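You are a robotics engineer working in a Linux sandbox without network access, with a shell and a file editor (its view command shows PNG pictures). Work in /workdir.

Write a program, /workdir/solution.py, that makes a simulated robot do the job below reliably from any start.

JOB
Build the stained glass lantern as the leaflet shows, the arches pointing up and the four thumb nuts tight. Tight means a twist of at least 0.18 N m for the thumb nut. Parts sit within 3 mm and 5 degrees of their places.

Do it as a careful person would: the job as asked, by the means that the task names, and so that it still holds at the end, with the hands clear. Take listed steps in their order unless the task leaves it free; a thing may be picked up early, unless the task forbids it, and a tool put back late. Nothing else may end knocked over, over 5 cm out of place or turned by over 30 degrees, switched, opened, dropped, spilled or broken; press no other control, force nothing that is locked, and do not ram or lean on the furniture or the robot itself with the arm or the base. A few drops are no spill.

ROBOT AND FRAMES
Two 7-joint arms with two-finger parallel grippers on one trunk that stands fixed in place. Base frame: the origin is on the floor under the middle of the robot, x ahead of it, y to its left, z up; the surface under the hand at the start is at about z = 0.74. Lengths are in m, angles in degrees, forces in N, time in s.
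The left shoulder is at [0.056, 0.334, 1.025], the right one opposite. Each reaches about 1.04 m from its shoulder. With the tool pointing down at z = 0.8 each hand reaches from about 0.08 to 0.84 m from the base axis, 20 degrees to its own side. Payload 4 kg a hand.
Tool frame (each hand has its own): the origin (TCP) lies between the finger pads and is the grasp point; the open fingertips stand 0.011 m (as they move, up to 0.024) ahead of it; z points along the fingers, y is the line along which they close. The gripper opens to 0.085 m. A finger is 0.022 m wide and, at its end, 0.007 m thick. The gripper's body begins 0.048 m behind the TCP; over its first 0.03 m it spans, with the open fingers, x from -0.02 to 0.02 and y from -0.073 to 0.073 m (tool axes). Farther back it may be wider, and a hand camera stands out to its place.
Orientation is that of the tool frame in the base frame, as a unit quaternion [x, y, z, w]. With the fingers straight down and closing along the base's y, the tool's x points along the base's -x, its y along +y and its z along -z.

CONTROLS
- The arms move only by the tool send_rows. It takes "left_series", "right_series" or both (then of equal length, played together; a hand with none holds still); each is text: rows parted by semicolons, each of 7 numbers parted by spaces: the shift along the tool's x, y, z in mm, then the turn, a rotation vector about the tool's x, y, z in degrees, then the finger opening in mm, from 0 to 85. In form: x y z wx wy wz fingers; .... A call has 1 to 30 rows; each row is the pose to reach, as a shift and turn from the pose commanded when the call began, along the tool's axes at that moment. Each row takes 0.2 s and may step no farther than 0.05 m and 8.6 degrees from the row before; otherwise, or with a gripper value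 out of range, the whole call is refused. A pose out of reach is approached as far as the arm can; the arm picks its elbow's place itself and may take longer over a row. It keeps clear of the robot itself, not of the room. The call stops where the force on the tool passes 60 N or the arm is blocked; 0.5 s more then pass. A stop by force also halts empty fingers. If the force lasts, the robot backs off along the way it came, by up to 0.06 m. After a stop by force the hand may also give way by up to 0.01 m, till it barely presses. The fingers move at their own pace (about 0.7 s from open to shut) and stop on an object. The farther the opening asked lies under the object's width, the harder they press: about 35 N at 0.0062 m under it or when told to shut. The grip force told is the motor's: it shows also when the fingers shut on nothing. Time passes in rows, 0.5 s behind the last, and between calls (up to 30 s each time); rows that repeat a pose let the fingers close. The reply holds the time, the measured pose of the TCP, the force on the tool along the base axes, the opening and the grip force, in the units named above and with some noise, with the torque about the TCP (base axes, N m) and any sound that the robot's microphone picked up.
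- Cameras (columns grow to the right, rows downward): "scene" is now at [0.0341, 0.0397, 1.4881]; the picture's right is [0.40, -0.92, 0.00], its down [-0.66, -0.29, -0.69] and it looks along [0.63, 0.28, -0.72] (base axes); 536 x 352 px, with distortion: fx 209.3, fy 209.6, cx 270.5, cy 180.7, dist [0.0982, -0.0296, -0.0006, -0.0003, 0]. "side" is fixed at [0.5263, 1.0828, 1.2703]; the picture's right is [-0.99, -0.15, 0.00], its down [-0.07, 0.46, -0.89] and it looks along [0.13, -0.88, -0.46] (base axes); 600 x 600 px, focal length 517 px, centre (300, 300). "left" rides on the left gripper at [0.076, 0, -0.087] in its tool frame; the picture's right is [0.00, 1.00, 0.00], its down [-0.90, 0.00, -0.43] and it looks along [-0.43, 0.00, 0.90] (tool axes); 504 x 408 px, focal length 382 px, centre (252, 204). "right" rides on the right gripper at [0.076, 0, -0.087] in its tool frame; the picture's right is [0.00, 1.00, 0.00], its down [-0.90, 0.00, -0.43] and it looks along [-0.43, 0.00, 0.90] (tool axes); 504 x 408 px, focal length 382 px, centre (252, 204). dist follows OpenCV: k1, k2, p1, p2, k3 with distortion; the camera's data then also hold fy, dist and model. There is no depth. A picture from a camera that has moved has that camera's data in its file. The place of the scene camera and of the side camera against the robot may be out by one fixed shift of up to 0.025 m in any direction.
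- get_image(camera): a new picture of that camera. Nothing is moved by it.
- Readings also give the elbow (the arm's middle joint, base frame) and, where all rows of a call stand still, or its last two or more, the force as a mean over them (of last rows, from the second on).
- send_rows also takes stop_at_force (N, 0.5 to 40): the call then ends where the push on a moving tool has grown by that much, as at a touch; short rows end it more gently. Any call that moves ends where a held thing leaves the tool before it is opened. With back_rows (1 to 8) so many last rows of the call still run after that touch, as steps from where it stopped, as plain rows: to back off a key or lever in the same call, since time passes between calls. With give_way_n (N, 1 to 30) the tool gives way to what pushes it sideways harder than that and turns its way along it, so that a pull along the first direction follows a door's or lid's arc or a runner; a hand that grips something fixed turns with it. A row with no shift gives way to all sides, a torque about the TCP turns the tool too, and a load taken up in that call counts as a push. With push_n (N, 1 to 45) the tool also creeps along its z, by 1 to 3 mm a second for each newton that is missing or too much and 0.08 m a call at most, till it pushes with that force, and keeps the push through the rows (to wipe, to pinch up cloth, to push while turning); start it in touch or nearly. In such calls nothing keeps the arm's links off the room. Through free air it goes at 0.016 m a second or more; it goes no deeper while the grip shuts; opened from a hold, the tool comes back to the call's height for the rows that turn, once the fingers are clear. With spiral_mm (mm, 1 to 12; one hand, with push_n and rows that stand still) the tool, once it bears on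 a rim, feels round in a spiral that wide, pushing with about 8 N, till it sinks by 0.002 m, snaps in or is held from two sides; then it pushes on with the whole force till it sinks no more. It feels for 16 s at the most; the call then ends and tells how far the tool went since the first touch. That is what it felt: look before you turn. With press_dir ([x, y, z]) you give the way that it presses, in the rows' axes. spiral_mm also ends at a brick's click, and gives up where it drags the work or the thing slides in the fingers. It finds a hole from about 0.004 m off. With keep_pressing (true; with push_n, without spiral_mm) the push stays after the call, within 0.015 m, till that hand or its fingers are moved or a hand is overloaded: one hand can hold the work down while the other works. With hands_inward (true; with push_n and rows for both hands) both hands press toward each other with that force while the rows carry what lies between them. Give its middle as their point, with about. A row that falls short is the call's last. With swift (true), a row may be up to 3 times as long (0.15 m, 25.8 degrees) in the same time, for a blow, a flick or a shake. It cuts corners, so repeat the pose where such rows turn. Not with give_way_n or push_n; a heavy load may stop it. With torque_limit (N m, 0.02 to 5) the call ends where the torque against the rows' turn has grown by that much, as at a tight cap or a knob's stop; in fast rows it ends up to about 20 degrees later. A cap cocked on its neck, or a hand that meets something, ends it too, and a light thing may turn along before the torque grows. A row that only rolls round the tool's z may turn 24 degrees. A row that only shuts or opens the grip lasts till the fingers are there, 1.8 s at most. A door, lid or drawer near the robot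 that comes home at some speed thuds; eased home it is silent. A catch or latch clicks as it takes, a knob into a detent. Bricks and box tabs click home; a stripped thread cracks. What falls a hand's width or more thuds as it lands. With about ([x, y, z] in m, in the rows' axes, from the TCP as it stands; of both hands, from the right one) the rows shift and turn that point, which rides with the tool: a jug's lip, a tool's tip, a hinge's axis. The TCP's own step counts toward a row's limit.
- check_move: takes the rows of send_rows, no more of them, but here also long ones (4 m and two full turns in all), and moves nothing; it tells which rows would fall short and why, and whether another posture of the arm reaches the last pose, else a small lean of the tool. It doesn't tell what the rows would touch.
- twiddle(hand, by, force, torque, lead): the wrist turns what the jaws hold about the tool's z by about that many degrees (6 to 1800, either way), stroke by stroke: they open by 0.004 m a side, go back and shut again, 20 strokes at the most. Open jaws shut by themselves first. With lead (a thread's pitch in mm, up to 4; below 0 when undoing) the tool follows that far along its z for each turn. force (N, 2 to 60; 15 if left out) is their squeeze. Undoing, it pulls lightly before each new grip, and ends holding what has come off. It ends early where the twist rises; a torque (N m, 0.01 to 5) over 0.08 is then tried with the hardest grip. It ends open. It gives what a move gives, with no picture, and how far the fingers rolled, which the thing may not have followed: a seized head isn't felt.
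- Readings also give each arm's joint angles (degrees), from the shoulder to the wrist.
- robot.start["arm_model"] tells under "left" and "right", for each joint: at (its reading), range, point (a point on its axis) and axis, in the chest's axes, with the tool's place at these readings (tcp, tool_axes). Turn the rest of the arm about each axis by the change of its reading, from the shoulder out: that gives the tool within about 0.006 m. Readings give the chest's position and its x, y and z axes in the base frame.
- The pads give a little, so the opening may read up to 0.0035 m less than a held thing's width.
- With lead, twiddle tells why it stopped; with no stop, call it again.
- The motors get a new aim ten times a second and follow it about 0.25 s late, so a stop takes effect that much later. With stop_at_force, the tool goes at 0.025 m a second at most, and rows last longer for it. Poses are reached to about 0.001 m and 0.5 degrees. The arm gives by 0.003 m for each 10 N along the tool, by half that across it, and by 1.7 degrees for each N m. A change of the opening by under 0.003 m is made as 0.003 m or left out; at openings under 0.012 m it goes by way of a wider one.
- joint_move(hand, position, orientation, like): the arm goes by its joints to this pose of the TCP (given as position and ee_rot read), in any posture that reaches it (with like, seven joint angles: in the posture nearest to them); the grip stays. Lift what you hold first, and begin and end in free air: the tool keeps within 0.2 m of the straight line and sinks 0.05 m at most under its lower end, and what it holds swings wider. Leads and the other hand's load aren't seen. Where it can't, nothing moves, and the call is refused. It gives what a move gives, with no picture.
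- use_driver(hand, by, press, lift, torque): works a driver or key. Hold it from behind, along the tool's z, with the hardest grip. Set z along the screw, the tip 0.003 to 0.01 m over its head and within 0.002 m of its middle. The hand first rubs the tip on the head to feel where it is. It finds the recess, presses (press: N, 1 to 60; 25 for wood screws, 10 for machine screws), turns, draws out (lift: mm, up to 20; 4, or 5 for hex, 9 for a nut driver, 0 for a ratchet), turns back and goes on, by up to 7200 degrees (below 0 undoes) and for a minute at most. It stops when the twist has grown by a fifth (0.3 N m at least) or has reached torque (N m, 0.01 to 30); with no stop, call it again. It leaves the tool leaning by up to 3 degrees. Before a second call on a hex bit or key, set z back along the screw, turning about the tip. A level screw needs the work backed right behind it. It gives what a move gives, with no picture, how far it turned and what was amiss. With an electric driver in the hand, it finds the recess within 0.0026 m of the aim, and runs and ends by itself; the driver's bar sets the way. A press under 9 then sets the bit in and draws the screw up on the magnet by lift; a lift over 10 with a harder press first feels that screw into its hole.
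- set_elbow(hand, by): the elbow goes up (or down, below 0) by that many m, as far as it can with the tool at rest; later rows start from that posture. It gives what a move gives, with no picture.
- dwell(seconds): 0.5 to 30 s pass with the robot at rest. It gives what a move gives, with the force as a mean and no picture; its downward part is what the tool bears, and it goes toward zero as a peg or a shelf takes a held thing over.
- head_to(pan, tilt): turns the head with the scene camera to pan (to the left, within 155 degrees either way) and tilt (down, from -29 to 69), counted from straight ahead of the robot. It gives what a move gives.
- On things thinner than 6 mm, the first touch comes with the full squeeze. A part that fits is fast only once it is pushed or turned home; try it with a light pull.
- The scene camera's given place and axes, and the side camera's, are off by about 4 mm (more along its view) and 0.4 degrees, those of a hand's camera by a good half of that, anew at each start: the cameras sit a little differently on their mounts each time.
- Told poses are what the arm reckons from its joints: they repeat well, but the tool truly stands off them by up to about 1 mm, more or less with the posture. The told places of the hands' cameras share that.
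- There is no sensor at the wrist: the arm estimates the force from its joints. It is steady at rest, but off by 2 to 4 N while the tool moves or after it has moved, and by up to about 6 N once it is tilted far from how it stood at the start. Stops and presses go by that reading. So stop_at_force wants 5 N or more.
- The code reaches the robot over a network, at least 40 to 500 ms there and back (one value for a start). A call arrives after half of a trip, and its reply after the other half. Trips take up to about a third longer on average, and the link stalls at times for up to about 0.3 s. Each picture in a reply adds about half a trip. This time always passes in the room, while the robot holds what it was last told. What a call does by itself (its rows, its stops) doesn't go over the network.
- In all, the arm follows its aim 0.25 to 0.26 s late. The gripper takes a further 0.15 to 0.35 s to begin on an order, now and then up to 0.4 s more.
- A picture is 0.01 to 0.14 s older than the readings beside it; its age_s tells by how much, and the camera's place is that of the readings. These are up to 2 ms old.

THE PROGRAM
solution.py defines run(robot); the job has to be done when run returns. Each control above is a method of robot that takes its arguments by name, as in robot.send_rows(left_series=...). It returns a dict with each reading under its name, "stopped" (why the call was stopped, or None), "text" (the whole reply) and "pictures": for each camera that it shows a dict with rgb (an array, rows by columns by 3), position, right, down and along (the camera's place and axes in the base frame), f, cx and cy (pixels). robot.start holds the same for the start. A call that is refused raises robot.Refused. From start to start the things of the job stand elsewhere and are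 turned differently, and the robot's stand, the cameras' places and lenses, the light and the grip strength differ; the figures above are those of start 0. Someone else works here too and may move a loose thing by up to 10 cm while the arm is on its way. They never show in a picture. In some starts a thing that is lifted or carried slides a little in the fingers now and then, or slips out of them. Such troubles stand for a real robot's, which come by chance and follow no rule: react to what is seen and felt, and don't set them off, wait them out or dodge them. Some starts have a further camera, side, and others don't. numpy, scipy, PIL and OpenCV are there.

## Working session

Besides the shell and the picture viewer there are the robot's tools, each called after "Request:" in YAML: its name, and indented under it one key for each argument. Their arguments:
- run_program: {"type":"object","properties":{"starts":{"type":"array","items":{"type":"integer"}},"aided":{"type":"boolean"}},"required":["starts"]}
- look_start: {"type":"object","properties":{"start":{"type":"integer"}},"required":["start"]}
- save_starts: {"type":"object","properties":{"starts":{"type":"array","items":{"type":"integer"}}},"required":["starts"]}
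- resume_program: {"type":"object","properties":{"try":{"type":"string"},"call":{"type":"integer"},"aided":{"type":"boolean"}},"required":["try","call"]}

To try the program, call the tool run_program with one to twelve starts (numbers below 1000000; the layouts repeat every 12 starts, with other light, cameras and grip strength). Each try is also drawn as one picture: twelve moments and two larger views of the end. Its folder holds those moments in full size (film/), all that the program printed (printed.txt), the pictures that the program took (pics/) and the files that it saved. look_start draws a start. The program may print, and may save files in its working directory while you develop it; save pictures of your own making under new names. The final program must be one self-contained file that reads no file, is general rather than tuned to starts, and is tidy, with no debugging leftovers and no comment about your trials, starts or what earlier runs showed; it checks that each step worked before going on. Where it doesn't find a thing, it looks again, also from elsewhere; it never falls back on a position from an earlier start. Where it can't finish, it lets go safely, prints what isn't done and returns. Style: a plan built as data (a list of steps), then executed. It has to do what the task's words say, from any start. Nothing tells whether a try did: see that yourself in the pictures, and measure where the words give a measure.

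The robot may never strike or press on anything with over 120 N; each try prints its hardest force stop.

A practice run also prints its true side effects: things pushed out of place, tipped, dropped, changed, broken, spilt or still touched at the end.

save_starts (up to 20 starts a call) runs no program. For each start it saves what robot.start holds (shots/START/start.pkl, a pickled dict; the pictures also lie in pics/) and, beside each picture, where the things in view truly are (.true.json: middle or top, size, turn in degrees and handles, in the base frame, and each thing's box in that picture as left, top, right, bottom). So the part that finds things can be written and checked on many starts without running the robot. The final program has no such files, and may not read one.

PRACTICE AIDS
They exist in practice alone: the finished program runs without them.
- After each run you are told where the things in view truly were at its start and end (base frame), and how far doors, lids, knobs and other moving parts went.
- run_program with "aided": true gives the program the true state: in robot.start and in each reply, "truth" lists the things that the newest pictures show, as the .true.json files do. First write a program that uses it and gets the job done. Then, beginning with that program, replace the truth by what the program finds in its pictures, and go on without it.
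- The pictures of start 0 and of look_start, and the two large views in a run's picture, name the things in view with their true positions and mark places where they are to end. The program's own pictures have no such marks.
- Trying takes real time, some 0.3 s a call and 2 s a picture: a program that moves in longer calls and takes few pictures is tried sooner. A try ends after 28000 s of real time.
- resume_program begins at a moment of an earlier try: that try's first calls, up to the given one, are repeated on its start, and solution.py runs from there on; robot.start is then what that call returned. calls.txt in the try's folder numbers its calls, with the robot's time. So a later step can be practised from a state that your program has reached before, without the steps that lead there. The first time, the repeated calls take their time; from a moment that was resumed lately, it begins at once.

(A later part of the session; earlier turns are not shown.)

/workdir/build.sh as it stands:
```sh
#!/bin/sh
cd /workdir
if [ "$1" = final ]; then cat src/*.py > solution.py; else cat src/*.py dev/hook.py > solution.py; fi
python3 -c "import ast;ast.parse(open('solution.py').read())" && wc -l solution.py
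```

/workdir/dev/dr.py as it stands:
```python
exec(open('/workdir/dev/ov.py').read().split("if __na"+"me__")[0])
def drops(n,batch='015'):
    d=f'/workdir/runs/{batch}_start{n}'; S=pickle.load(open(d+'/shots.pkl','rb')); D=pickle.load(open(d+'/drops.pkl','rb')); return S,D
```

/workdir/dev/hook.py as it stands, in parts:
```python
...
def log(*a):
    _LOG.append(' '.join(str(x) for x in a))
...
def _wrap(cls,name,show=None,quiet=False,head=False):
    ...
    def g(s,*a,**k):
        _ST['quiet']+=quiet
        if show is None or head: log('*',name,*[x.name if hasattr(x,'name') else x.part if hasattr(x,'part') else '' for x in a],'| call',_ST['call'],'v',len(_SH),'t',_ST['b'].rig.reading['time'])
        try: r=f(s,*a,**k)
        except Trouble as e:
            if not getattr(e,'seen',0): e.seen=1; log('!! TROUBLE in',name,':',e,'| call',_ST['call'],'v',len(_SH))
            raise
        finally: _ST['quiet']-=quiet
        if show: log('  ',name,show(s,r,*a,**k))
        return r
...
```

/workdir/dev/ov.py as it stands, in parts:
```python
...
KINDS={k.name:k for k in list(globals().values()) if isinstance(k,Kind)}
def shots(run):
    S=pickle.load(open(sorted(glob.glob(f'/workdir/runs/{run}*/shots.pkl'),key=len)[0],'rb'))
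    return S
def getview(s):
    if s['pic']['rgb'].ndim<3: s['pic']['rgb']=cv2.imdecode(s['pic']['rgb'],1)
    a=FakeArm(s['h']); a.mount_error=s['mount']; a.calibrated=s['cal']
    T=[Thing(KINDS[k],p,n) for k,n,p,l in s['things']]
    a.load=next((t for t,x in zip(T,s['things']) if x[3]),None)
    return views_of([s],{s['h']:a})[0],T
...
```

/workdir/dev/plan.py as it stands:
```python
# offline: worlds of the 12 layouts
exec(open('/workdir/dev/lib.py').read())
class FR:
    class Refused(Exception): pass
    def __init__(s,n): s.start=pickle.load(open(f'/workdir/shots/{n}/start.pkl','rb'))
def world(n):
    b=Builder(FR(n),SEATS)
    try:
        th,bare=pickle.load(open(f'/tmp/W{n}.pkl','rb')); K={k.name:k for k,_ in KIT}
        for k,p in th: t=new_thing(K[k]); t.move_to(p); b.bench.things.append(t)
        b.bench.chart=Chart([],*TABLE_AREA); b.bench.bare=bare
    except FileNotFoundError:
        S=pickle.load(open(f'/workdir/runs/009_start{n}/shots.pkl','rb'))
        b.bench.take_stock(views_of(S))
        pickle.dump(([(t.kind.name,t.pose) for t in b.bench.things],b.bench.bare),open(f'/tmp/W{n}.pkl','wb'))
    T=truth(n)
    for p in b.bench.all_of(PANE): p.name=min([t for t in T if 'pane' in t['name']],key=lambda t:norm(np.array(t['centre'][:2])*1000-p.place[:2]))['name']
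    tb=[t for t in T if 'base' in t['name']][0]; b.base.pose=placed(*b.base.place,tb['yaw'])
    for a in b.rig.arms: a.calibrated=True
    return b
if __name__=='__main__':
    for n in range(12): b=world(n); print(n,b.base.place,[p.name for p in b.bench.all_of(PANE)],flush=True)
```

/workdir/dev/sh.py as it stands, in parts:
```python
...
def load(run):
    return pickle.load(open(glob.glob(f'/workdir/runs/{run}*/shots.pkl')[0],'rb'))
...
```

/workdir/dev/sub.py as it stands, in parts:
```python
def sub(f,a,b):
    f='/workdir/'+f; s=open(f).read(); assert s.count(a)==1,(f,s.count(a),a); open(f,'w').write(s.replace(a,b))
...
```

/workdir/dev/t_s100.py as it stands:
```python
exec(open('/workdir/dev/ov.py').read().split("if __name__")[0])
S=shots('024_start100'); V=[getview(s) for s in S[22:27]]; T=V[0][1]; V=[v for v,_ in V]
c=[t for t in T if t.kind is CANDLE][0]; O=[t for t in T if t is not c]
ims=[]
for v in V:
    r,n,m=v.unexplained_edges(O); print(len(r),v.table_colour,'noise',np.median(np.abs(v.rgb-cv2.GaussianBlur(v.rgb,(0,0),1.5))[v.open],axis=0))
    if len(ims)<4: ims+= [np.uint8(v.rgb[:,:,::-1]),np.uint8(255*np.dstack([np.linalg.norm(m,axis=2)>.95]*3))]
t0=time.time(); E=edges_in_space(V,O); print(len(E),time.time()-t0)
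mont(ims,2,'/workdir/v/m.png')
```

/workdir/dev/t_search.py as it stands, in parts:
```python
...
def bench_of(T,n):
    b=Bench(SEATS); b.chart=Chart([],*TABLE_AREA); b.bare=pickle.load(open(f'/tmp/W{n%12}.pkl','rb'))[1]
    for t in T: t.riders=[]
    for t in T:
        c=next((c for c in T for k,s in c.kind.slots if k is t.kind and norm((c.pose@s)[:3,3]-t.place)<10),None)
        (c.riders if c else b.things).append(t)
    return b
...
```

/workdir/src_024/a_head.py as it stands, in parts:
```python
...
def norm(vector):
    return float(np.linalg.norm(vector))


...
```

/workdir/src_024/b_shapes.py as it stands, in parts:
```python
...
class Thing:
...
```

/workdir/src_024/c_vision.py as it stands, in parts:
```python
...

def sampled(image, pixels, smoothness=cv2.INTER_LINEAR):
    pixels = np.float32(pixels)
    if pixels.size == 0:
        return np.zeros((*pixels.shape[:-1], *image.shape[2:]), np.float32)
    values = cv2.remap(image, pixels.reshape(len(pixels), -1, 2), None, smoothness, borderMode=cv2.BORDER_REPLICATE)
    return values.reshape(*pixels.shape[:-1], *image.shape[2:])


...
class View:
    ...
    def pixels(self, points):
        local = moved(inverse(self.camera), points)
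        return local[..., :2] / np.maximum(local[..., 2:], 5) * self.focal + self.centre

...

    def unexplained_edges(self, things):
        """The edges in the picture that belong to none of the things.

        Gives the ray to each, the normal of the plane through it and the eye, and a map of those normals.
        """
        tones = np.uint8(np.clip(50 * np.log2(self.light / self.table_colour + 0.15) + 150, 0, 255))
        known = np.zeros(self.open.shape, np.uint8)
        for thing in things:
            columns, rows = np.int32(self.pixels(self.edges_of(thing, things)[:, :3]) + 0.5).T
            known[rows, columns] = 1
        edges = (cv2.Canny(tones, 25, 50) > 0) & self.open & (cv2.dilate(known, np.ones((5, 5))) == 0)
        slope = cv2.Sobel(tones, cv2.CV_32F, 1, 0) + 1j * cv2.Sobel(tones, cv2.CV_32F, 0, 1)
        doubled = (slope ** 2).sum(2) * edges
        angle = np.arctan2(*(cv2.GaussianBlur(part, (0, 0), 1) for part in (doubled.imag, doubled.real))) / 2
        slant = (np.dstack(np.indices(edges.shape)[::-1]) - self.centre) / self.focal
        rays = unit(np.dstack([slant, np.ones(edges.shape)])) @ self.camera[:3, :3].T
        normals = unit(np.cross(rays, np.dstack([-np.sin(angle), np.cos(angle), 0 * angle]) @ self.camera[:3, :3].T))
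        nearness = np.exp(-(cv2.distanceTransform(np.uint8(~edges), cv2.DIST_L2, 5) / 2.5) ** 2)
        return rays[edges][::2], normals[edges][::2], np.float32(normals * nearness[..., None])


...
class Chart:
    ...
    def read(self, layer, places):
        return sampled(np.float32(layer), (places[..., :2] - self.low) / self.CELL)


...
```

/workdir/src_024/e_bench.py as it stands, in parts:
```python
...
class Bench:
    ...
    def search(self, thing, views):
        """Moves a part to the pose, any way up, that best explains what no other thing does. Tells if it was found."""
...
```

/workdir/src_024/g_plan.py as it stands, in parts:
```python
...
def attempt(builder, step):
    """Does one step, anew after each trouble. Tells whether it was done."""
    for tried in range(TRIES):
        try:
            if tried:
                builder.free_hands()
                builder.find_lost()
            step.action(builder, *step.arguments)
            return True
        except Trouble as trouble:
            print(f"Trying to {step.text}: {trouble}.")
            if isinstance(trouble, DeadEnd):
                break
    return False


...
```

View /workdir/v/m.png

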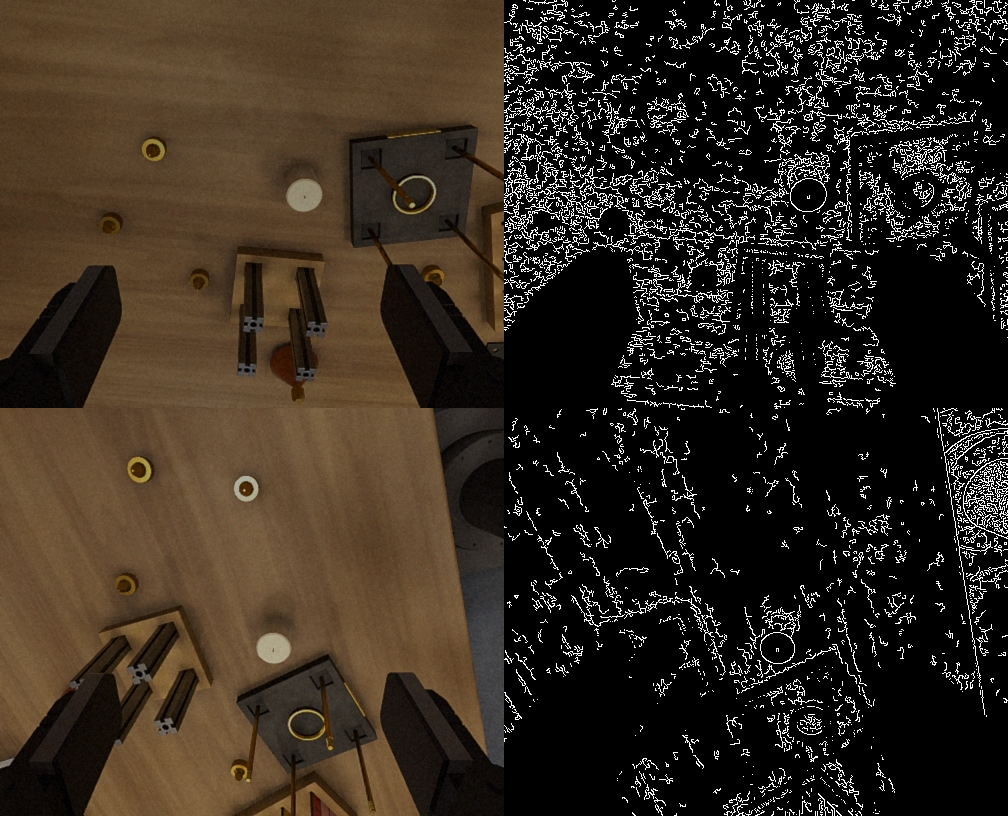

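```bash
cd /workdir && cat dev/t_search.py; cat > dev/t_grain.py <<'EOF'
exec(open('/workdir/dev/ov.py').read().split("if __name__")[0])
import re,os
for dd in sorted(glob.glob('/workdir/runs/02[124]*')+glob.glob('/workdir/runs/016*')):
    if not os.path.exists(dd+'/shots.pkl'): continue
    S=pickle.load(open(dd+'/shots.pkl','rb')); out=[]
    for i in (2,3,14):
        v,T=getview(S[i]); sh=[]
        for b in (.5,.8,1.1):
            tones=np.uint8(np.clip(50*np.log2(cv2.GaussianBlur(v.rgb,(0,0),b)/v.table_colour+.15)+150,0,255))
            sh.append(np.median(np.abs(cv2.Sobel(tones,cv2.CV_32F,1,0)).max(2)[v.open]))
        out.append('%s b%3.0f n%.1f g%s e%4d'%(S[i]['h'][0],v.table_colour[2],np.median(np.abs(v.rgb-cv2.GaussianBlur(v.rgb,(0,0),1.5))[v.open]),np.int32(sh),len(v.unexplained_edges(T)[0])))
    print(dd[-12:],*out,sep=' | ',flush=True)
EOF
OMP_NUM_THREADS=1 python3 dev/t_grain.py
```

```text
exec(open('/workdir/dev/dr.py').read())
def bench_of(T,n):
    b=Bench(SEATS); b.chart=Chart([],*TABLE_AREA); b.bare=pickle.load(open(f'/tmp/W{n%12}.pkl','rb'))[1]
    for t in T: t.riders=[]
    for t in T:
        c=next((c for c in T for k,s in c.kind.slots if k is t.kind and norm((c.pose@s)[:3,3]-t.place)<10),None)
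        (c.riders if c else b.things).append(t)
    return b
_fit=fit; REC=[]
def fit(thing,views,others,spread=ON_TABLE,*a,**k):
    s=_fit(thing,views,others,spread,*a,**k)
    if spread==(4,4,4,8,8,8): REC.append((s,thing))
    return s
_rating=Matcher.rating
def rating(s,p): r=_rating(s,p); REC[-1]+=(r,); return r
Matcher.rating=rating
if __name__=='__main__':
  for n in map(int,sys.argv[1:]):
    S,D=drops(n); found=[]; out=[]
    for k,d in enumerate(D):
        VT=[getview(S[i]) for i in d['views']]; V=[v for v,_ in VT]; T=VT[-1][1]+found
        b=bench_of(T,n); t=Thing(KINDS[d['kind']],d['pose'],d['name']); b.things.append(t)
        t0=time.time(); REC.clear(); ok=b.search(t,V)
        tr=[x for x in d['truth'] if d['name'] in x['name']]
        err=lambda t:min([norm(np.array(x['centre'])*1000-t.middle) for x in tr],default=-1)
        R=sorted([(s+r,s,r,err(x),lean_of(x.pose)) for s,x,r in REC],reverse=True)
        good=[r for r in R if 0<=r[3]<6][:1]; bad=[r for r in R if not 0<=r[3]<6][:1]
        x=min(tr,key=lambda x:norm(np.array(x['centre'])*1000-t.middle),default=None)
        print(n,k,'%-11s %-5s err %5.1f lean %3.0f (true %s) low %4.1f in %-6s| good %s bad %s | %.0fs'%(d['name'],ok,err(t),lean_of(t.pose),x and {k:v for k,v in x.items() if k in('tilt','lean','tipped')},t.lowest-TABLE,b.carrier(t).name[:6] if b.carrier(t) is not t else '',np.array(good).ravel()[:4],np.array(bad).ravel()[:4],time.time()-t0),flush=True)
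        if ok: found.append(t)
        out.append((ok,t.pose))
    pickle.dump(out,open(f'/tmp/F{n}.pkl','wb'))
/016_start60 | l b 77 n1.0 g[4 3 3] e4666 | r b 85 n1.2 g[4 3 3] e 553 | l b 72 n0.8 g[4 4 4] e2156
/016_start61 | l b 75 n1.0 g[4 3 3] e4881 | r b 67 n1.5 g[6 4 4] e2249 | l b 62 n0.8 g[5 4 4] e1892
/016_start62 | l b107 n1.8 g[5 4 4] e4457 | r b 72 n1.2 g[5 4 3] e 752 | l b 94 n1.8 g[6 5 4] e3580
/016_start63 | l b 90 n1.3 g[4 4 3] e4246 | r b 77 n1.0 g[4 3 3] e1053 | l b 82 n1.2 g[5 4 4] e1737
/016_start64 | l b 73 n1.8 g[7 5 4] e5353 | r b 70 n0.9 g[4 3 3] e1976 | l b 69 n1.7 g[8 6 5] e3640
/016_start65 | l b 79 n1.8 g[7 5 4] e5035 | r b 81 n0.7 g[3 3 3] e 863 | l b 78 n1.9 g[8 7 5] e3621
/016_start66 | l b 71 n0.8 g[4 3 3] e2590 | r b 67 n1.5 g[7 5 4] e2526 | l b 71 n0.9 g[5 4 4] e1819
/016_start67 | l b 84 n1.6 g[6 4 4] e5136 | r b 76 n1.0 g[4 3 3] e 707 | l b 85 n1.7 g[7 6 5] e3028
/016_start68 | l b 89 n1.5 g[5 4 3] e3759 | r b 86 n0.8 g[3 3 3] e1853 | r b 77 n0.9 g[4 4 3] e2063
/016_start69 | l b 73 n0.9 g[4 3 3] e4349 | r b 75 n0.8 g[3 3 3] e1261 | l b 66 n0.8 g[5 4 4] e2141
/016_start70 | l b 81 n1.2 g[4 4 3] e5105 | r b 66 n1.6 g[7 5 4] e2588 | l b 71 n1.1 g[6 4 4] e2714
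/016_start71 | l b 82 n1.1 g[4 3 3] e4227 | r b 98 n1.2 g[4 3 3] e 932 | l b 77 n1.0 g[4 4 4] e2142
/021_start72 | l b 75 n1.3 g[5 4 4] e4505 | r b 96 n1.1 g[4 3 3] e 334 | l b 67 n1.2 g[6 5 4] e2552
/021_start73 | l b 74 n2.0 g[8 6 4] e5346 | r b 76 n0.8 g[3 3 3] e 992 | l b 73 n1.8 g[8 7 5] e2390
/021_start74 | l b 93 n1.2 g[4 3 3] e4310 | r b 79 n1.0 g[4 3 3] e 739 | l b 84 n1.2 g[5 4 4] e2441
/021_start75 | l b 73 n1.9 g[8 6 4] e5687 | r b 62 n1.1 g[5 4 3] e1261 | l b 58 n1.8 g[10  7  6] e5450
/021_start76 | l b 87 n1.1 g[4 3 3] e3888 | r b 70 n1.6 g[7 5 4] e2921 | l b 70 n0.9 g[5 4 4] e1478
/021_start77 | l b 76 n1.9 g[7 5 4] e5555 | r b 62 n0.9 g[5 4 3] e1277 | l b 74 n2.0 g[9 7 6] e4055
/021_start78 | l b 77 n1.5 g[6 4 4] e3531 | r b 77 n1.4 g[6 4 4] e2083 | l b 70 n1.6 g[7 6 4] e2743
/021_start79 | l b 82 n1.3 g[4 4 3] e5485 | r b 82 n1.4 g[5 4 3] e 990 | l b 73 n1.3 g[6 5 4] e3631
/021_start80 | l b 68 n0.9 g[4 4 3] e3574 | r b 69 n1.6 g[7 5 4] e2796 | r b 74 n1.7 g[7 5 4] e3014
/021_start81 | l b 76 n1.4 g[5 4 4] e3834 | r b 74 n1.7 g[7 5 4] e2159 | l b 65 n1.3 g[7 6 4] e2825
/021_start82 | l b 78 n1.7 g[6 4 4] e5695 | r b 77 n0.7 g[3 3 2] e 941 | l b 68 n1.6 g[8 6 5] e3056
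/021_start83 | l b 91 n1.9 g[6 4 4] e4399 | r b 77 n1.4 g[6 4 3] e1396 | l b 77 n1.8 g[8 6 4] e2517
/022_start72 | l b 76 n1.3 g[5 4 4] e4301 | r b 96 n1.1 g[4 3 3] e 330 | l b 69 n1.2 g[6 4 4] e2413
/022_start73 | l b 73 n2.0 g[8 6 4] e5556 | r b 76 n0.8 g[3 3 3] e 989 | l b 67 n1.9 g[9 7 5] e3477
/022_start74 | l b 93 n1.2 g[4 3 3] e4441 | r b 80 n1.0 g[4 3 3] e 694 | l b 84 n1.1 g[5 4 4] e2473
/022_start77 | l b 76 n1.8 g[7 5 4] e5595 | r b 62 n0.9 g[5 4 3] e1266 | l b 74 n2.0 g[9 7 6] e4116
/022_start78 | l b 76 n1.4 g[6 4 4] e3464 | r b 70 n1.4 g[6 4 4] e2290 | l b 70 n1.6 g[7 6 4] e2770
/022_start87 | l b 76 n1.0 g[4 3 3] e4912 | r b 80 n0.8 g[3 3 3] e 825 | l b 62 n0.9 g[5 4 4] e2344
/022_start88 | l b 88 n1.2 g[4 4 3] e3805 | r b 71 n1.4 g[6 4 4] e2040 | l b 77 n1.1 g[5 4 4] e1523
/022_start91 | l b 84 n1.1 g[4 3 3] e5288 | r b 75 n0.9 g[4 3 3] e 692 | l b 76 n1.2 g[6 5 4] e3574
/022_start92 | l b 81 n0.9 g[4 3 3] e3173 | r b 72 n1.1 g[4 4 3] e1936 | r b 73 n1.2 g[5 4 4] e1906
/022_start93 | l b 86 n1.8 g[6 4 4] e3996 | r b 70 n1.6 g[7 5 4] e2055 | l b 70 n1.7 g[8 6 5] e3219
/022_start94 | l b 85 n1.0 g[4 3 3] e5103 | r b 74 n0.8 g[3 3 2] e 966 | l b 75 n0.9 g[5 4 4] e2451
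/022_start95 | l b 74 n1.5 g[6 4 4] e4638 | r b 58 n1.3 g[7 5 4] e2961 | l b 62 n1.4 g[7 6 4] e2448
024_start100 | l b 48 n1.8 g[11  8  6] e12199 | r b 66 n0.7 g[3 3 3] e1687 | l b 43 n1.7 g[12  9  7] e12066
024_start101 | l b 83 n1.0 g[4 4 3] e4397 | r b102 n1.0 g[3 3 3] e 911 | l b 81 n1.1 g[6 5 4] e3150
024_start102 | l b 65 n1.1 g[5 4 3] e3121 | r b 78 n1.2 g[5 4 3] e1786 | l b 58 n1.2 g[7 6 4] e3066
024_start103 | l b 73 n1.0 g[4 4 3] e5337 | r b 72 n1.2 g[5 4 3] e 956 | l b 70 n1.1 g[6 5 4] e3452
024_start104 | l b 84 n1.5 g[5 4 4] e3993 | r b 84 n1.0 g[4 3 3] e1735 | l b 80 n1.6 g[6 5 4] e2316
024_start105 | l b 78 n0.9 g[3 3 3] e4174 | r b 63 n0.8 g[4 3 3] e1528 | l b 72 n0.8 g[4 4 4] e1717
024_start106 | l b 81 n0.9 g[4 3 3] e4856 | r b 73 n0.7 g[3 3 3] e 893 | l b 68 n0.8 g[5 4 4] e1913
024_start107 | l b 79 n1.6 g[6 4 4] e4828 | r b 80 n0.8 g[3 3 3] e 880 | l b 72 n1.5 g[7 5 4] e2987
/024_start96 | l b 71 n1.8 g[7 5 4] e4890 | r b 66 n0.7 g[4 3 3] e 337 | l b 72 n1.8 g[8 6 4] e2841
/024_start97 | l b 65 n1.1 g[4 4 3] e5295 | r b 87 n1.3 g[4 3 3] e1352 | l b 66 n1.0 g[5 4 4] e2674
/024_start98 | l b 70 n0.8 g[4 3 3] e4004 | r b 70 n1.2 g[5 4 3] e 741 | l b 68 n0.8 g[5 4 4] e2227
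/024_start99 | l b 74 n1.7 g[7 5 4] e5214 | r b 83 n0.7 g[3 3 3] e 790 | l b 64 n1.7 g[8 6 5] e3795
```

```bash
cd /workdir && cat > /tmp/e4.py <<'EOF'
exec(open('/workdir/dev/sub.py').read())
sub('src/c_vision.py','''    values = cv2.remap(image, pixels.reshape(len(pixels), -1, 2), None, smoothness, borderMode=cv2.BORDER_REPLICATE)
    return values.reshape(''','''    batches = np.array_split(pixels.reshape(len(pixels), -1, 2), len(pixels) // 30000 + 1)
    values = np.concatenate([cv2.remap(image, batch, None, smoothness, borderMode=cv2.BORDER_REPLICATE) for batch in batches])
    return values.reshape(''')
sub('src/c_vision.py','''    def unexplained_edges(self, things):''','''    def tones(self):
        """The picture on a log scale, blurred as much as its grain asks, and its slopes as complex numbers."""
        for blur in (0.5, 0.7, 0.9, 1.1, 1.4):
            light = cv2.GaussianBlur(self.rgb, (0, 0), blur) / self.table_colour
            tones = np.uint8(np.clip(50 * np.log2(light + 0.15) + 150, 0, 255))
            slope = cv2.Sobel(tones, cv2.CV_32F, 1, 0) + 1j * cv2.Sobel(tones, cv2.CV_32F, 0, 1)
            if np.median(np.abs(slope).max(2)[self.open]) < GRAIN:
                break
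        return tones, slope

    def unexplained_edges(self, things):''')
sub('src/c_vision.py','''        tones = np.uint8(np.clip(50 * np.log2(self.light / self.table_colour + 0.15) + 150, 0, 255))
        known = np.zeros(self.open.shape, np.uint8)''','''        (tones, slope), known = self.tones(), np.zeros(self.open.shape, np.uint8)''')
sub('src/c_vision.py','''        slope = cv2.Sobel(tones, cv2.CV_32F, 1, 0) + 1j * cv2.Sobel(tones, cv2.CV_32F, 0, 1)
        doubled =''','''        doubled =''')
sub('src/c_vision.py','''def sampled(image''','''GRAIN = 10.0


def sampled(image''')
sub('src/g_plan.py','''        except Trouble as trouble:
''','''        except Exception as trouble:
''')
sub('dev/hook.py','''        except Trouble as e:
            if not getattr(e,'seen',0): e.seen=1; log(''','''        except Exception as e:
            if not isinstance(e,Trouble): log(_tb.format_exc()[-1200:])
            if not getattr(e,'seen',0): e.seen=1; log(''')
EOF
python3 /tmp/e4.py; cat dev/dr.py; cat > dev/t_noisy.py <<'EOF'
# python3 dev/t_noisy.py GRAIN NOISY n... : search of dropped parts, optionally in dimmed, grainy pictures
exec(open('/workdir/dev/t_search.py').read().split("if __na"+"me__=='__main__':\n  for n")[0])
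GRAIN=float(sys.argv[1]); NOISY=int(sys.argv[2]); rng=np.random.default_rng(0); res=[]
for n in map(int,sys.argv[3:]):
    S,D=drops(n); F=pickle.load(open(f'/tmp/F{n}.pkl','rb')); found=[]
    for k,d in enumerate(D):
        VT=[]
        for i in d['views']:
            s=dict(S[i]); s['pic']=dict(s['pic']); im=s['pic']['rgb']; im=cv2.imdecode(im,1) if im.ndim<3 else im
            if NOISY: im=np.uint8(np.clip(im*.6+rng.normal(0,2.5,im.shape)+.5,0,255))
            s['pic']['rgb']=im; VT.append(getview(s))
        V=[v for v,_ in VT]; T=VT[-1][1]+found
        b=bench_of(T,n); t=Thing(KINDS[d['kind']],d['pose'],d['name']); b.things.append(t)
        t0=time.time(); REC.clear(); ok=b.search(t,V)
        tr=[x for x in d['truth'] if d['name'] in x['name']]
        e=min([norm(np.array(x['centre'])*1000-t.middle) for x in tr],default=-1)
        res.append('.' if ok and 0<=e<6 else 'W' if ok and e>=6 else '?' if ok else 'N')
        if res[-1]!='.': print(n,k,d['name'],res[-1],'%.0f'%e,end='; ')
        if F[k][0]: found.append(Thing(t.kind,F[k][1],t.name))
print('\nGRAIN',GRAIN,'noisy',NOISY,''.join(res))
EOF
OMP_NUM_THREADS=1 python3 dev/t_s100.py; export OMP_NUM_THREADS=1
( for g in 100 10; do python3 dev/t_noisy.py $g 0 0 1 2 3 4; done > /tmp/n0.txt 2>&1 & for g in 10 8.5; do python3 dev/t_noisy.py $g 1 0 1 2 3 4; done > /tmp/n1.txt 2>&1; wait ); cat /tmp/n0.txt /tmp/n1.txt
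```

```text
exec(open('/workdir/dev/ov.py').read().split("if __na"+"me__")[0])
def drops(n,batch='015'):
    d=f'/workdir/runs/{batch}_start{n}'; S=pickle.load(open(d+'/shots.pkl','rb')); D=pickle.load(open(d+'/drops.pkl','rb')); return S,D
425 [89. 66. 42.] noise [1.69 1.67 1.66]
1165 [104.  79.  52.] noise [1.79 1.71 1.71]
1043 [101.  76.  50.] noise [1.74 1.69 1.69]
1046 [91. 67. 42.] noise [1.74 1.67 1.68]
765 [93. 69. 43.] noise [1.73 1.66 1.66]
1283 0.82918381690979
Still running in the background as job /tmp/bash_jobs.1000/ac30a0748987 (pid 2912).
```

```bash
cat /tmp/n0.txt /tmp/n1.txt
```

```text
2 5 thumb nut N 181; 
GRAIN 100.0 noisy 0 ........................N.......................
2 4 yellow pane W 10; 
GRAIN 10.0 noisy 0 .......................W........................
2 4 yellow pane W 7; 2 5 thumb nut N 181; 
GRAIN 10.0 noisy 1 .......................WN.......................
2 4 yellow pane W 7; 2 5 thumb nut N 181; 
GRAIN 8.5 noisy 1 .......................WN.......................
```

```bash
cd /workdir && grep -n "stroke\|^\* mount thumb" runs/024_start104/log.txt | cut -c1-150 | tail -66; python3 - <<'EOF'
import glob,re
for d in sorted(glob.glob('runs/024_start*')):
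    L=open(d+'/log.txt').read().split('\n'); out=[]; n=0
    for j,l in enumerate(L):
        if '>> stroke' in l:
            n+=1
            if '>> stroke' not in L[j+1]:
                m=re.search(r'stroke ([\d.]+).*Tz ([-\d.]+).*grip ([\d.]+)',l); out.append('%d:%s/%s/g%s'%(n,m[1],m[2],m[3])); n=0
    print(d[5:],*out)
EOF
```

```text
292:   >> stroke 0.35 rows 25  Tz 0.2 F [0.8, -0.2, -1.6] j7 -90.3 gap 0.0252 grip 19.6 [0.5592, 0.0659, 0.8941] t 1062.4
293:   >> stroke 0.35 rows 24  Tz 0.22 F [0.2, -2.4, 0.6] j7 -90.0 gap 0.026 grip 20.3 [0.5595, 0.0656, 0.8934] t 1075.6
294:   >> stroke 0.35 rows 24  Tz 0.02 F [0.1, -3.4, -1.7] j7 -89.0 gap 0.0252 grip 19.7 [0.5591, 0.0658, 0.894] t 1089.7
295:   >> stroke 0.35 rows 25  Tz 0.29 F [-1.5, -2.4, 1.5] j7 -96.4 gap 0.026 grip 19.7 [0.5595, 0.0655, 0.8937] t 1101.3
296:   >> stroke 0.35 rows 24  Tz 0.0 F [2.6, 0.4, -1.8] j7 -89.9 gap 0.0252 grip 19.8 [0.5589, 0.0659, 0.894] t 1112.8
297:   >> stroke 0.35 rows 25  Tz 0.09 F [-0.4, -3.1, -1.1] j7 -97.0 gap 0.026 grip 19.8 [0.5597, 0.0652, 0.8943] t 1124.1
298:   >> stroke 0.35 rows 25  Tz 0.04 F [1.4, -2.2, 0.6] j7 -97.3 gap 0.0252 grip 20.8 [0.5599, 0.0651, 0.8939] t 1136.4
299:   >> stroke 0.35 rows 25  Tz 0.2 F [-1.5, -1.4, -0.3] j7 -97.2 gap 0.0252 grip 20.0 [0.5594, 0.0653, 0.8938] t 1148.0
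300:   >> stroke 0.35 rows 25  Tz -0.05 F [1.1, -0.2, -2.5] j7 -97.3 gap 0.026 grip 20.1 [0.5593, 0.0656, 0.894] t 1159.4
301:   >> stroke 0.35 rows 25 stopped in row 18  Tz -0.08 F [2.8, -1.1, -0.2] j7 -32.2 gap 0.0252 grip 19.9 [0.5591, 0.0653, 0.894] t 1170.2
302:   >> stroke 0.35 rows 30  Tz 0.32 F [-0.3, 0.9, -0.2] j7 17.5 gap 0.026 grip 20.1 [0.5594, 0.0668, 0.8939] t 1183.1
303:   >> stroke 0.35 rows 25 stopped in row 9 ( Tz -0.08 F [0.8, 0.9, -2.7] j7 45.9 gap 0.026 grip 19.8 [0.5589, 0.0664, 0.8937] t 1190.6
304:   >> stroke 0.35 rows 30 stopped in row 10  Tz 0.08 F [0.8, -0.3, -0.9] j7 84.0 gap 0.0252 grip 20.4 [0.5589, 0.0658, 0.8944] t 1197.2
305:   >> stroke 0.35 rows 30  Tz -0.01 F [1.2, 1.4, 1.1] j7 18.5 gap 0.0257 grip 20.1 [0.5593, 0.0657, 0.8938] t 1206.5
306:   >> stroke 0.35 rows 25 stopped in row 23  Tz 0.37 F [0.4, 1.2, -2.4] j7 -66.9 gap 0.0257 grip 19.5 [0.5597, 0.0656, 0.8937] t 1218.7
307:   >> stroke 0.35 rows 30  Tz 0.11 F [0.2, -0.3, -0.5] j7 16.3 gap 0.0257 grip 19.6 [0.5592, 0.0655, 0.8938] t 1232.2
308:   >> stroke 0.35 rows 25  Tz 0.28 F [0.0, -1.5, 0.5] j7 -95.5 gap 0.0252 grip 20.1 [0.5595, 0.0653, 0.8936] t 1244.1
309:   >> stroke 0.23 rows 30 stopped in row 3 ( Tz 0.02 F [0.2, 0.1, -0.4] j7 102.4 gap 0.026 grip 19.9 [0.5595, 0.0656, 0.8946] t 1251.0
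310:   >> stroke 0.23 rows 30 stopped in row 2 ( Tz 0.25 F [1.5, 0.2, 0.1] j7 104.7 gap 0.026 grip 19.6 [0.5595, 0.0655, 0.8942] t 1254.6
311:   >> stroke 0.23 rows 30 stopped in row 2 ( Tz 0.12 F [0.7, -1.1, -1.5] j7 105.1 gap 0.026 grip 19.6 [0.5596, 0.0655, 0.8944] t 1258.4
314:* mount thumb nut | call 458 v 129 t 1264.3
324:* mount thumb nut | call 484 v 141 t 1328.4
336:   >> stroke 0.35 rows 9  Tz 0.14 F [-1.0, 1.5, -0.3] j7 -94.2 gap 0.026 grip 19.9 [0.5319, -0.0224, 0.8989] t 1369.9
337:   >> stroke 0.35 rows 23  Tz 0.18 F [-4.4, 0.6, -0.8] j7 -82.2 gap 0.0248 grip 19.6 [0.5311, -0.0221, 0.8928] t 1380.6
338:   >> stroke 0.35 rows 24  Tz -0.22 F [0.9, -0.1, 0.0] j7 -89.0 gap 0.0252 grip 19.4 [0.5319, -0.022, 0.893] t 1392.2
339:   >> stroke 0.35 rows 24  Tz -0.14 F [-1.4, -2.2, -2.5] j7 -89.4 gap 0.026 grip 20.0 [0.5314, -0.0222, 0.8929] t 1403.3
340:   >> stroke 0.35 rows 24  Tz 0.17 F [-2.5, 0.4, 0.2] j7 -89.5 gap 0.0252 grip 20.1 [0.5309, -0.0216, 0.8931] t 1414.8
341:   >> stroke 0.35 rows 24  Tz -0.01 F [-3.7, 1.4, -1.6] j7 -89.4 gap 0.026 grip 19.7 [0.5312, -0.022, 0.8935] t 1426.1
342:   >> stroke 0.35 rows 24  Tz 0.0 F [-2.2, -0.6, 0.1] j7 -89.0 gap 0.0252 grip 19.7 [0.5309, -0.0219, 0.8933] t 1437.8
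343:   >> stroke 0.35 rows 24  Tz 0.14 F [0.5, -0.4, -1.4] j7 -89.7 gap 0.026 grip 19.1 [0.5315, -0.0219, 0.8934] t 1451.8
344:   >> stroke 0.35 rows 24  Tz -0.08 F [1.4, 1.3, -2.6] j7 -89.2 gap 0.0252 grip 19.9 [0.5315, -0.0222, 0.8935] t 1462.8
345:   >> stroke 0.35 rows 24 stopped in row 19  Tz 0.02 F [0.7, 0.5, 0.5] j7 -41.3 gap 0.026 grip 19.6 [0.531, -0.0221, 0.8937] t 1476.5
346:   >> stroke 0.35 rows 30  Tz -0.1 F [-2.7, -2.6, -0.4] j7 14.9 gap 0.0252 grip 19.9 [0.5314, -0.0231, 0.8934] t 1488.1
347:   >> stroke 0.35 rows 25  Tz 0.04 F [-3.7, -1.0, -0.6] j7 -91.6 gap 0.0252 grip 20.0 [0.5309, -0.0219, 0.8935] t 1498.1
348:   >> stroke 0.35 rows 24 stopped in row 21  Tz 0.14 F [0.2, -0.3, -0.3] j7 -55.9 gap 0.0252 grip 19.5 [0.5316, -0.0221, 0.8935] t 1508.7
349:   >> stroke 0.35 rows 30 stopped in row 18  Tz -0.03 F [0.2, 0.6, -0.6] j7 53.1 gap 0.0257 grip 19.9 [0.5312, -0.0219, 0.8934] t 1518.8
350:   >> stroke 0.35 rows 30  Tz -0.01 F [-1.8, 0.8, -0.5] j7 18.7 gap 0.0257 grip 20.1 [0.5315, -0.0228, 0.893] t 1530.9
351:   >> stroke 0.35 rows 25 stopped in row 13  Tz -0.08 F [0.2, 0.7, -1.3] j7 21.1 gap 0.0257 grip 19.6 [0.5312, -0.0223, 0.8931] t 1539.0
352:   >> stroke 0.35 rows 30  Tz 0.03 F [0.5, 1.0, -1.5] j7 18.5 gap 0.0257 grip 19.6 [0.5312, -0.0221, 0.8931] t 1549.4
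353:   >> stroke 0.35 rows 25 stopped in row 4 ( Tz -0.05 F [0.9, 2.7, -0.1] j7 83.4 gap 0.0252 grip 19.5 [0.5313, -0.0222, 0.8937] t 1554.8
354:   >> stroke 0.35 rows 30 stopped in row 11  Tz -0.1 F [-0.7, 0.3, -0.5] j7 82.2 gap 0.0252 grip 20.1 [0.5319, -0.0223, 0.8938] t 1560.5
355:   >> stroke 0.35 rows 30 stopped in row 10  Tz 0.03 F [-0.1, -0.3, -0.8] j7 82.0 gap 0.0252 grip 20.1 [0.531, -0.0223, 0.8931] t 1567.0
358:* mount thumb nut | call 543 v 147 t 1572.3
379:   >> stroke 0.35 rows 14  Tz -0.19 F [-2.3, -1.2, -1.8] j7 94.5 gap 0.0252 grip 19.2 [0.618, -0.0512, 0.8988] t 1658.4
380:   >> stroke 0.35 rows 22  Tz -0.1 F [-0.9, 2.0, 0.0] j7 89.2 gap 0.0257 grip 19.3 [0.6188, -0.0503, 0.8938] t 1669.2
381:   >> stroke 0.35 rows 24  Tz -0.06 F [-2.7, -0.9, -2.7] j7 89.1 gap 0.0252 grip 20.4 [0.6189, -0.0505, 0.8942] t 1680.6
382:   >> stroke 0.35 rows 24  Tz -0.13 F [-0.7, 2.2, -1.2] j7 88.7 gap 0.026 grip 20.1 [0.6189, -0.0505, 0.8941] t 1693.4
383:   >> stroke 0.35 rows 24  Tz -0.13 F [0.3, 2.2, -0.4] j7 90.6 gap 0.0252 grip 19.7 [0.619, -0.0502, 0.8939] t 1705.8
384:   >> stroke 0.35 rows 25  Tz -0.1 F [1.3, -0.2, -2.6] j7 97.0 gap 0.026 grip 19.4 [0.6191, -0.0503, 0.8932] t 1717.0
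385:   >> stroke 0.35 rows 25  Tz 0.02 F [-1.3, 2.4, -1.4] j7 97.2 gap 0.0252 grip 19.1 [0.6188, -0.0504, 0.8936] t 1728.5
386:   >> stroke 0.35 rows 25  Tz -0.2 F [2.7, 0.3, -1.0] j7 97.1 gap 0.0252 grip 19.8 [0.6186, -0.0509, 0.8936] t 1739.8
387:   >> stroke 0.35 rows 25  Tz -0.1 F [0.1, 1.8, -1.4] j7 97.9 gap 0.0257 grip 19.5 [0.6193, -0.0498, 0.8932] t 1753.2
388:   >> stroke 0.35 rows 25  Tz -0.2 F [-0.5, 2.5, -1.9] j7 97.2 gap 0.026 grip 19.9 [0.619, -0.0501, 0.8934] t 1765.1
389:   >> stroke 0.35 rows 25 stopped in row 24  Tz -0.05 F [0.1, 0.9, -1.9] j7 84.1 gap 0.0252 grip 20.0 [0.6191, -0.0504, 0.8942] t 1777.7
390:   >> stroke 0.35 rows 30  Tz -0.11 F [-1.8, 1.8, -1.8] j7 -14.5 gap 0.0252 grip 19.7 [0.6194, -0.0507, 0.8935] t 1789.9
391:   >> stroke 0.35 rows 25 stopped in row 7 ( Tz -0.02 F [0.4, -1.0, 0.0] j7 -60.3 gap 0.0257 grip 19.8 [0.6189, -0.0507, 0.8938] t 1796.1
392:   >> stroke 0.35 rows 30  Tz -0.07 F [-0.4, 0.9, -3.1] j7 -19.5 gap 0.026 grip 19.9 [0.6195, -0.0507, 0.8936] t 1809.2
393:   >> stroke 0.35 rows 25 stopped in row 4 ( Tz -0.18 F [-0.4, -1.1, -0.9] j7 -81.2 gap 0.026 grip 19.9 [0.6191, -0.0512, 0.8945] t 1814.6
394:   >> stroke 0.35 rows 30 stopped in row 29  Tz -0.09 F [0.5, -0.5, -1.4] j7 -24.6 gap 0.026 grip 19.5 [0.6189, -0.0505, 0.8938] t 1825.4
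395:   >> stroke 0.35 rows 30  Tz -0.14 F [0.9, -1.3, -0.1] j7 -18.6 gap 0.026 grip 20.1 [0.619, -0.0506, 0.8942] t 1835.7
396:   >> stroke 0.35 rows 25  Tz 0.01 F [-2.0, 0.9, -0.6] j7 94.7 gap 0.026 grip 19.7 [0.6186, -0.0516, 0.8932] t 1845.2
397:   >> stroke 0.35 rows 25 stopped in row 4 ( Tz -0.14 F [0.2, 0.3, -2.9] j7 -89.7 gap 0.0252 grip 19.6 [0.6191, -0.0502, 0.8943] t 1852.3
398:   >> stroke 0.35 rows 30  Tz -0.09 F [-0.3, 1.3, -0.8] j7 -19.0 gap 0.026 grip 19.4 [0.6187, -0.0506, 0.894] t 1862.0
399:   >> stroke 0.23 rows 30 stopped in row 7 ( Tz -0.38 F [1.1, 0.2, -3.4] j7 -92.8 gap 0.0252 grip 20.5 [0.6186, -0.0526, 0.8941] t 1867.4
400:   >> stroke 0.23 rows 30 stopped in row 8 ( Tz -0.2 F [0.4, -1.8, -2.3] j7 -89.2 gap 0.0252 grip 19.4 [0.6188, -0.0514, 0.8945] t 1872.8
401:   >> stroke 0.23 rows 30 stopped in row 7 ( Tz -0.12 F [0.0, -2.1, -1.2] j7 -91.1 gap 0.0252 grip 19.9 [0.6187, -0.0513, 0.8941] t 1877.3
024_start100
024_start101 17:0.35/-0.01/g31.4 15:0.35/0.04/g31.9 15:0.35/-0.1/g32.6 17:0.35/-0.1/g31.7
024_start102 15:0.35/0.03/g32.7 16:0.35/-0.24/g32.7 16:0.35/-0.08/g32.7 15:0.35/-0.25/g32.5
024_start103 16:0.35/-0.05/g26.8 15:0.35/-0.01/g27.0 18:0.35/-0.04/g27.0 15:0.35/0.11/g27.0
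024_start104 19:0.23/0.09/g19.9 23:0.23/0.12/g19.6 20:0.35/0.03/g20.1 23:0.23/-0.12/g19.9
024_start105 15:0.35/-0.12/g38.2 15:0.35/-0.11/g38.0 15:0.35/-0.11/g37.5 16:0.35/-0.25/g37.9
024_start106 17:0.35/-0.33/g42.9 18:0.35/-0.15/g42.6 15:0.35/-0.08/g42.7 15:0.35/-0.27/g43.1
024_start107 22:0.35/0.24/g24.6 15:0.35/-0.01/g24.6 22:0.35/0.13/g24.7 27:0.23/0.21/g24.7
024_start96 16:0.35/0.0/g30.1 15:0.35/-0.15/g29.7 18:0.35/-0.06/g30.0 15:0.35/-0.03/g29.6
024_start97 18:0.35/-0.2/g31.7 16:0.35/-0.05/g32.1 17:0.35/-0.14/g31.7 18:0.35/-0.1/g31.5
024_start98 31:0.23/0.15/g22.9 23:0.23/-0.04/g23.0 24:0.23/0.12/g23.2 19:0.35/0.1/g23.4
024_start99 16:0.35/-0.1/g41.2 15:0.35/-0.02/g41.1 16:0.35/-0.15/g40.9 15:0.35/-0.17/g40.4
```

```bash
cd /workdir && cat runs/01[346]*/printed.txt runs/02[124]*/printed.txt | grep "^Trying" | sed 's/^Trying to [^:]*: //' | cut -c1-90 | sed 's/row [0-9]*/row N/; s/\(red\|green\|blue\|yellow\) pane/pane/; s/left\|right/X/g' | sort | uniq -c | sort -rn
```

```text
     16 the X arm was stopped: stopped in row N (X hand): the held thing X the tool; the 
     16 the X arm falls short.
     11 the thumb nut is not between the fingers.
     10 the thumb nut is not where it was.
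     10 the pane does not go in.
      9 the candle is not where it was.
      8 the X arm was stopped: stopped in row N (X hand): the held thing X the tool; th
      7 the robot refused a move: row N steps farther than a row can; nothing moved.
      6 the post is not seen in its seat.
      5 the post holder is not where it was.
      5 a thumb nut does not get tight.
      4 the fingers missed the post.
      3 the roof is not where it was.
      2 the thumb nut is not seen in its seat.
      2 the fingers missed the pane.
      2 the crown plate is not where it was.
      2 the crown plate is not seen in its seat.
      2 the candle has slid too far in the fingers.
      2 the base did not follow the hand.
      2 the X arm was stopped: stopped in row N (X hand): the held thing X the tool; the
      1 the post is not where it was.
      1 the pane rack has moved.
      1 the pane is not seen in its seat.
      1 the fingers missed the thumb nut.
      1 the X arm was stopped: stopped in row N (X hand): the force on the tool passed its l
      1 no arm can bring the roof to its place.
```

```bash
cd /workdir && cp -r src src_025 && OMP_NUM_THREADS=1 python3 dev/mock.py 3 | cut -c1-400 && ./build.sh
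```

```text
3 candle:r40 [set_down] candle:l0 post:l0 post:l0 post:l0 post:l0 green :l0 yellow:l0 red pa:l0 blue p:l0 crown :l0 thumb :l20 [set_down] thumb :l0 thumb :r0 thumb :r0 thumb :r0 [set_down] thumb :l0 roof:l20 | undone 0 t 1219 calls 390 cpu 6
2095 solution.py
```

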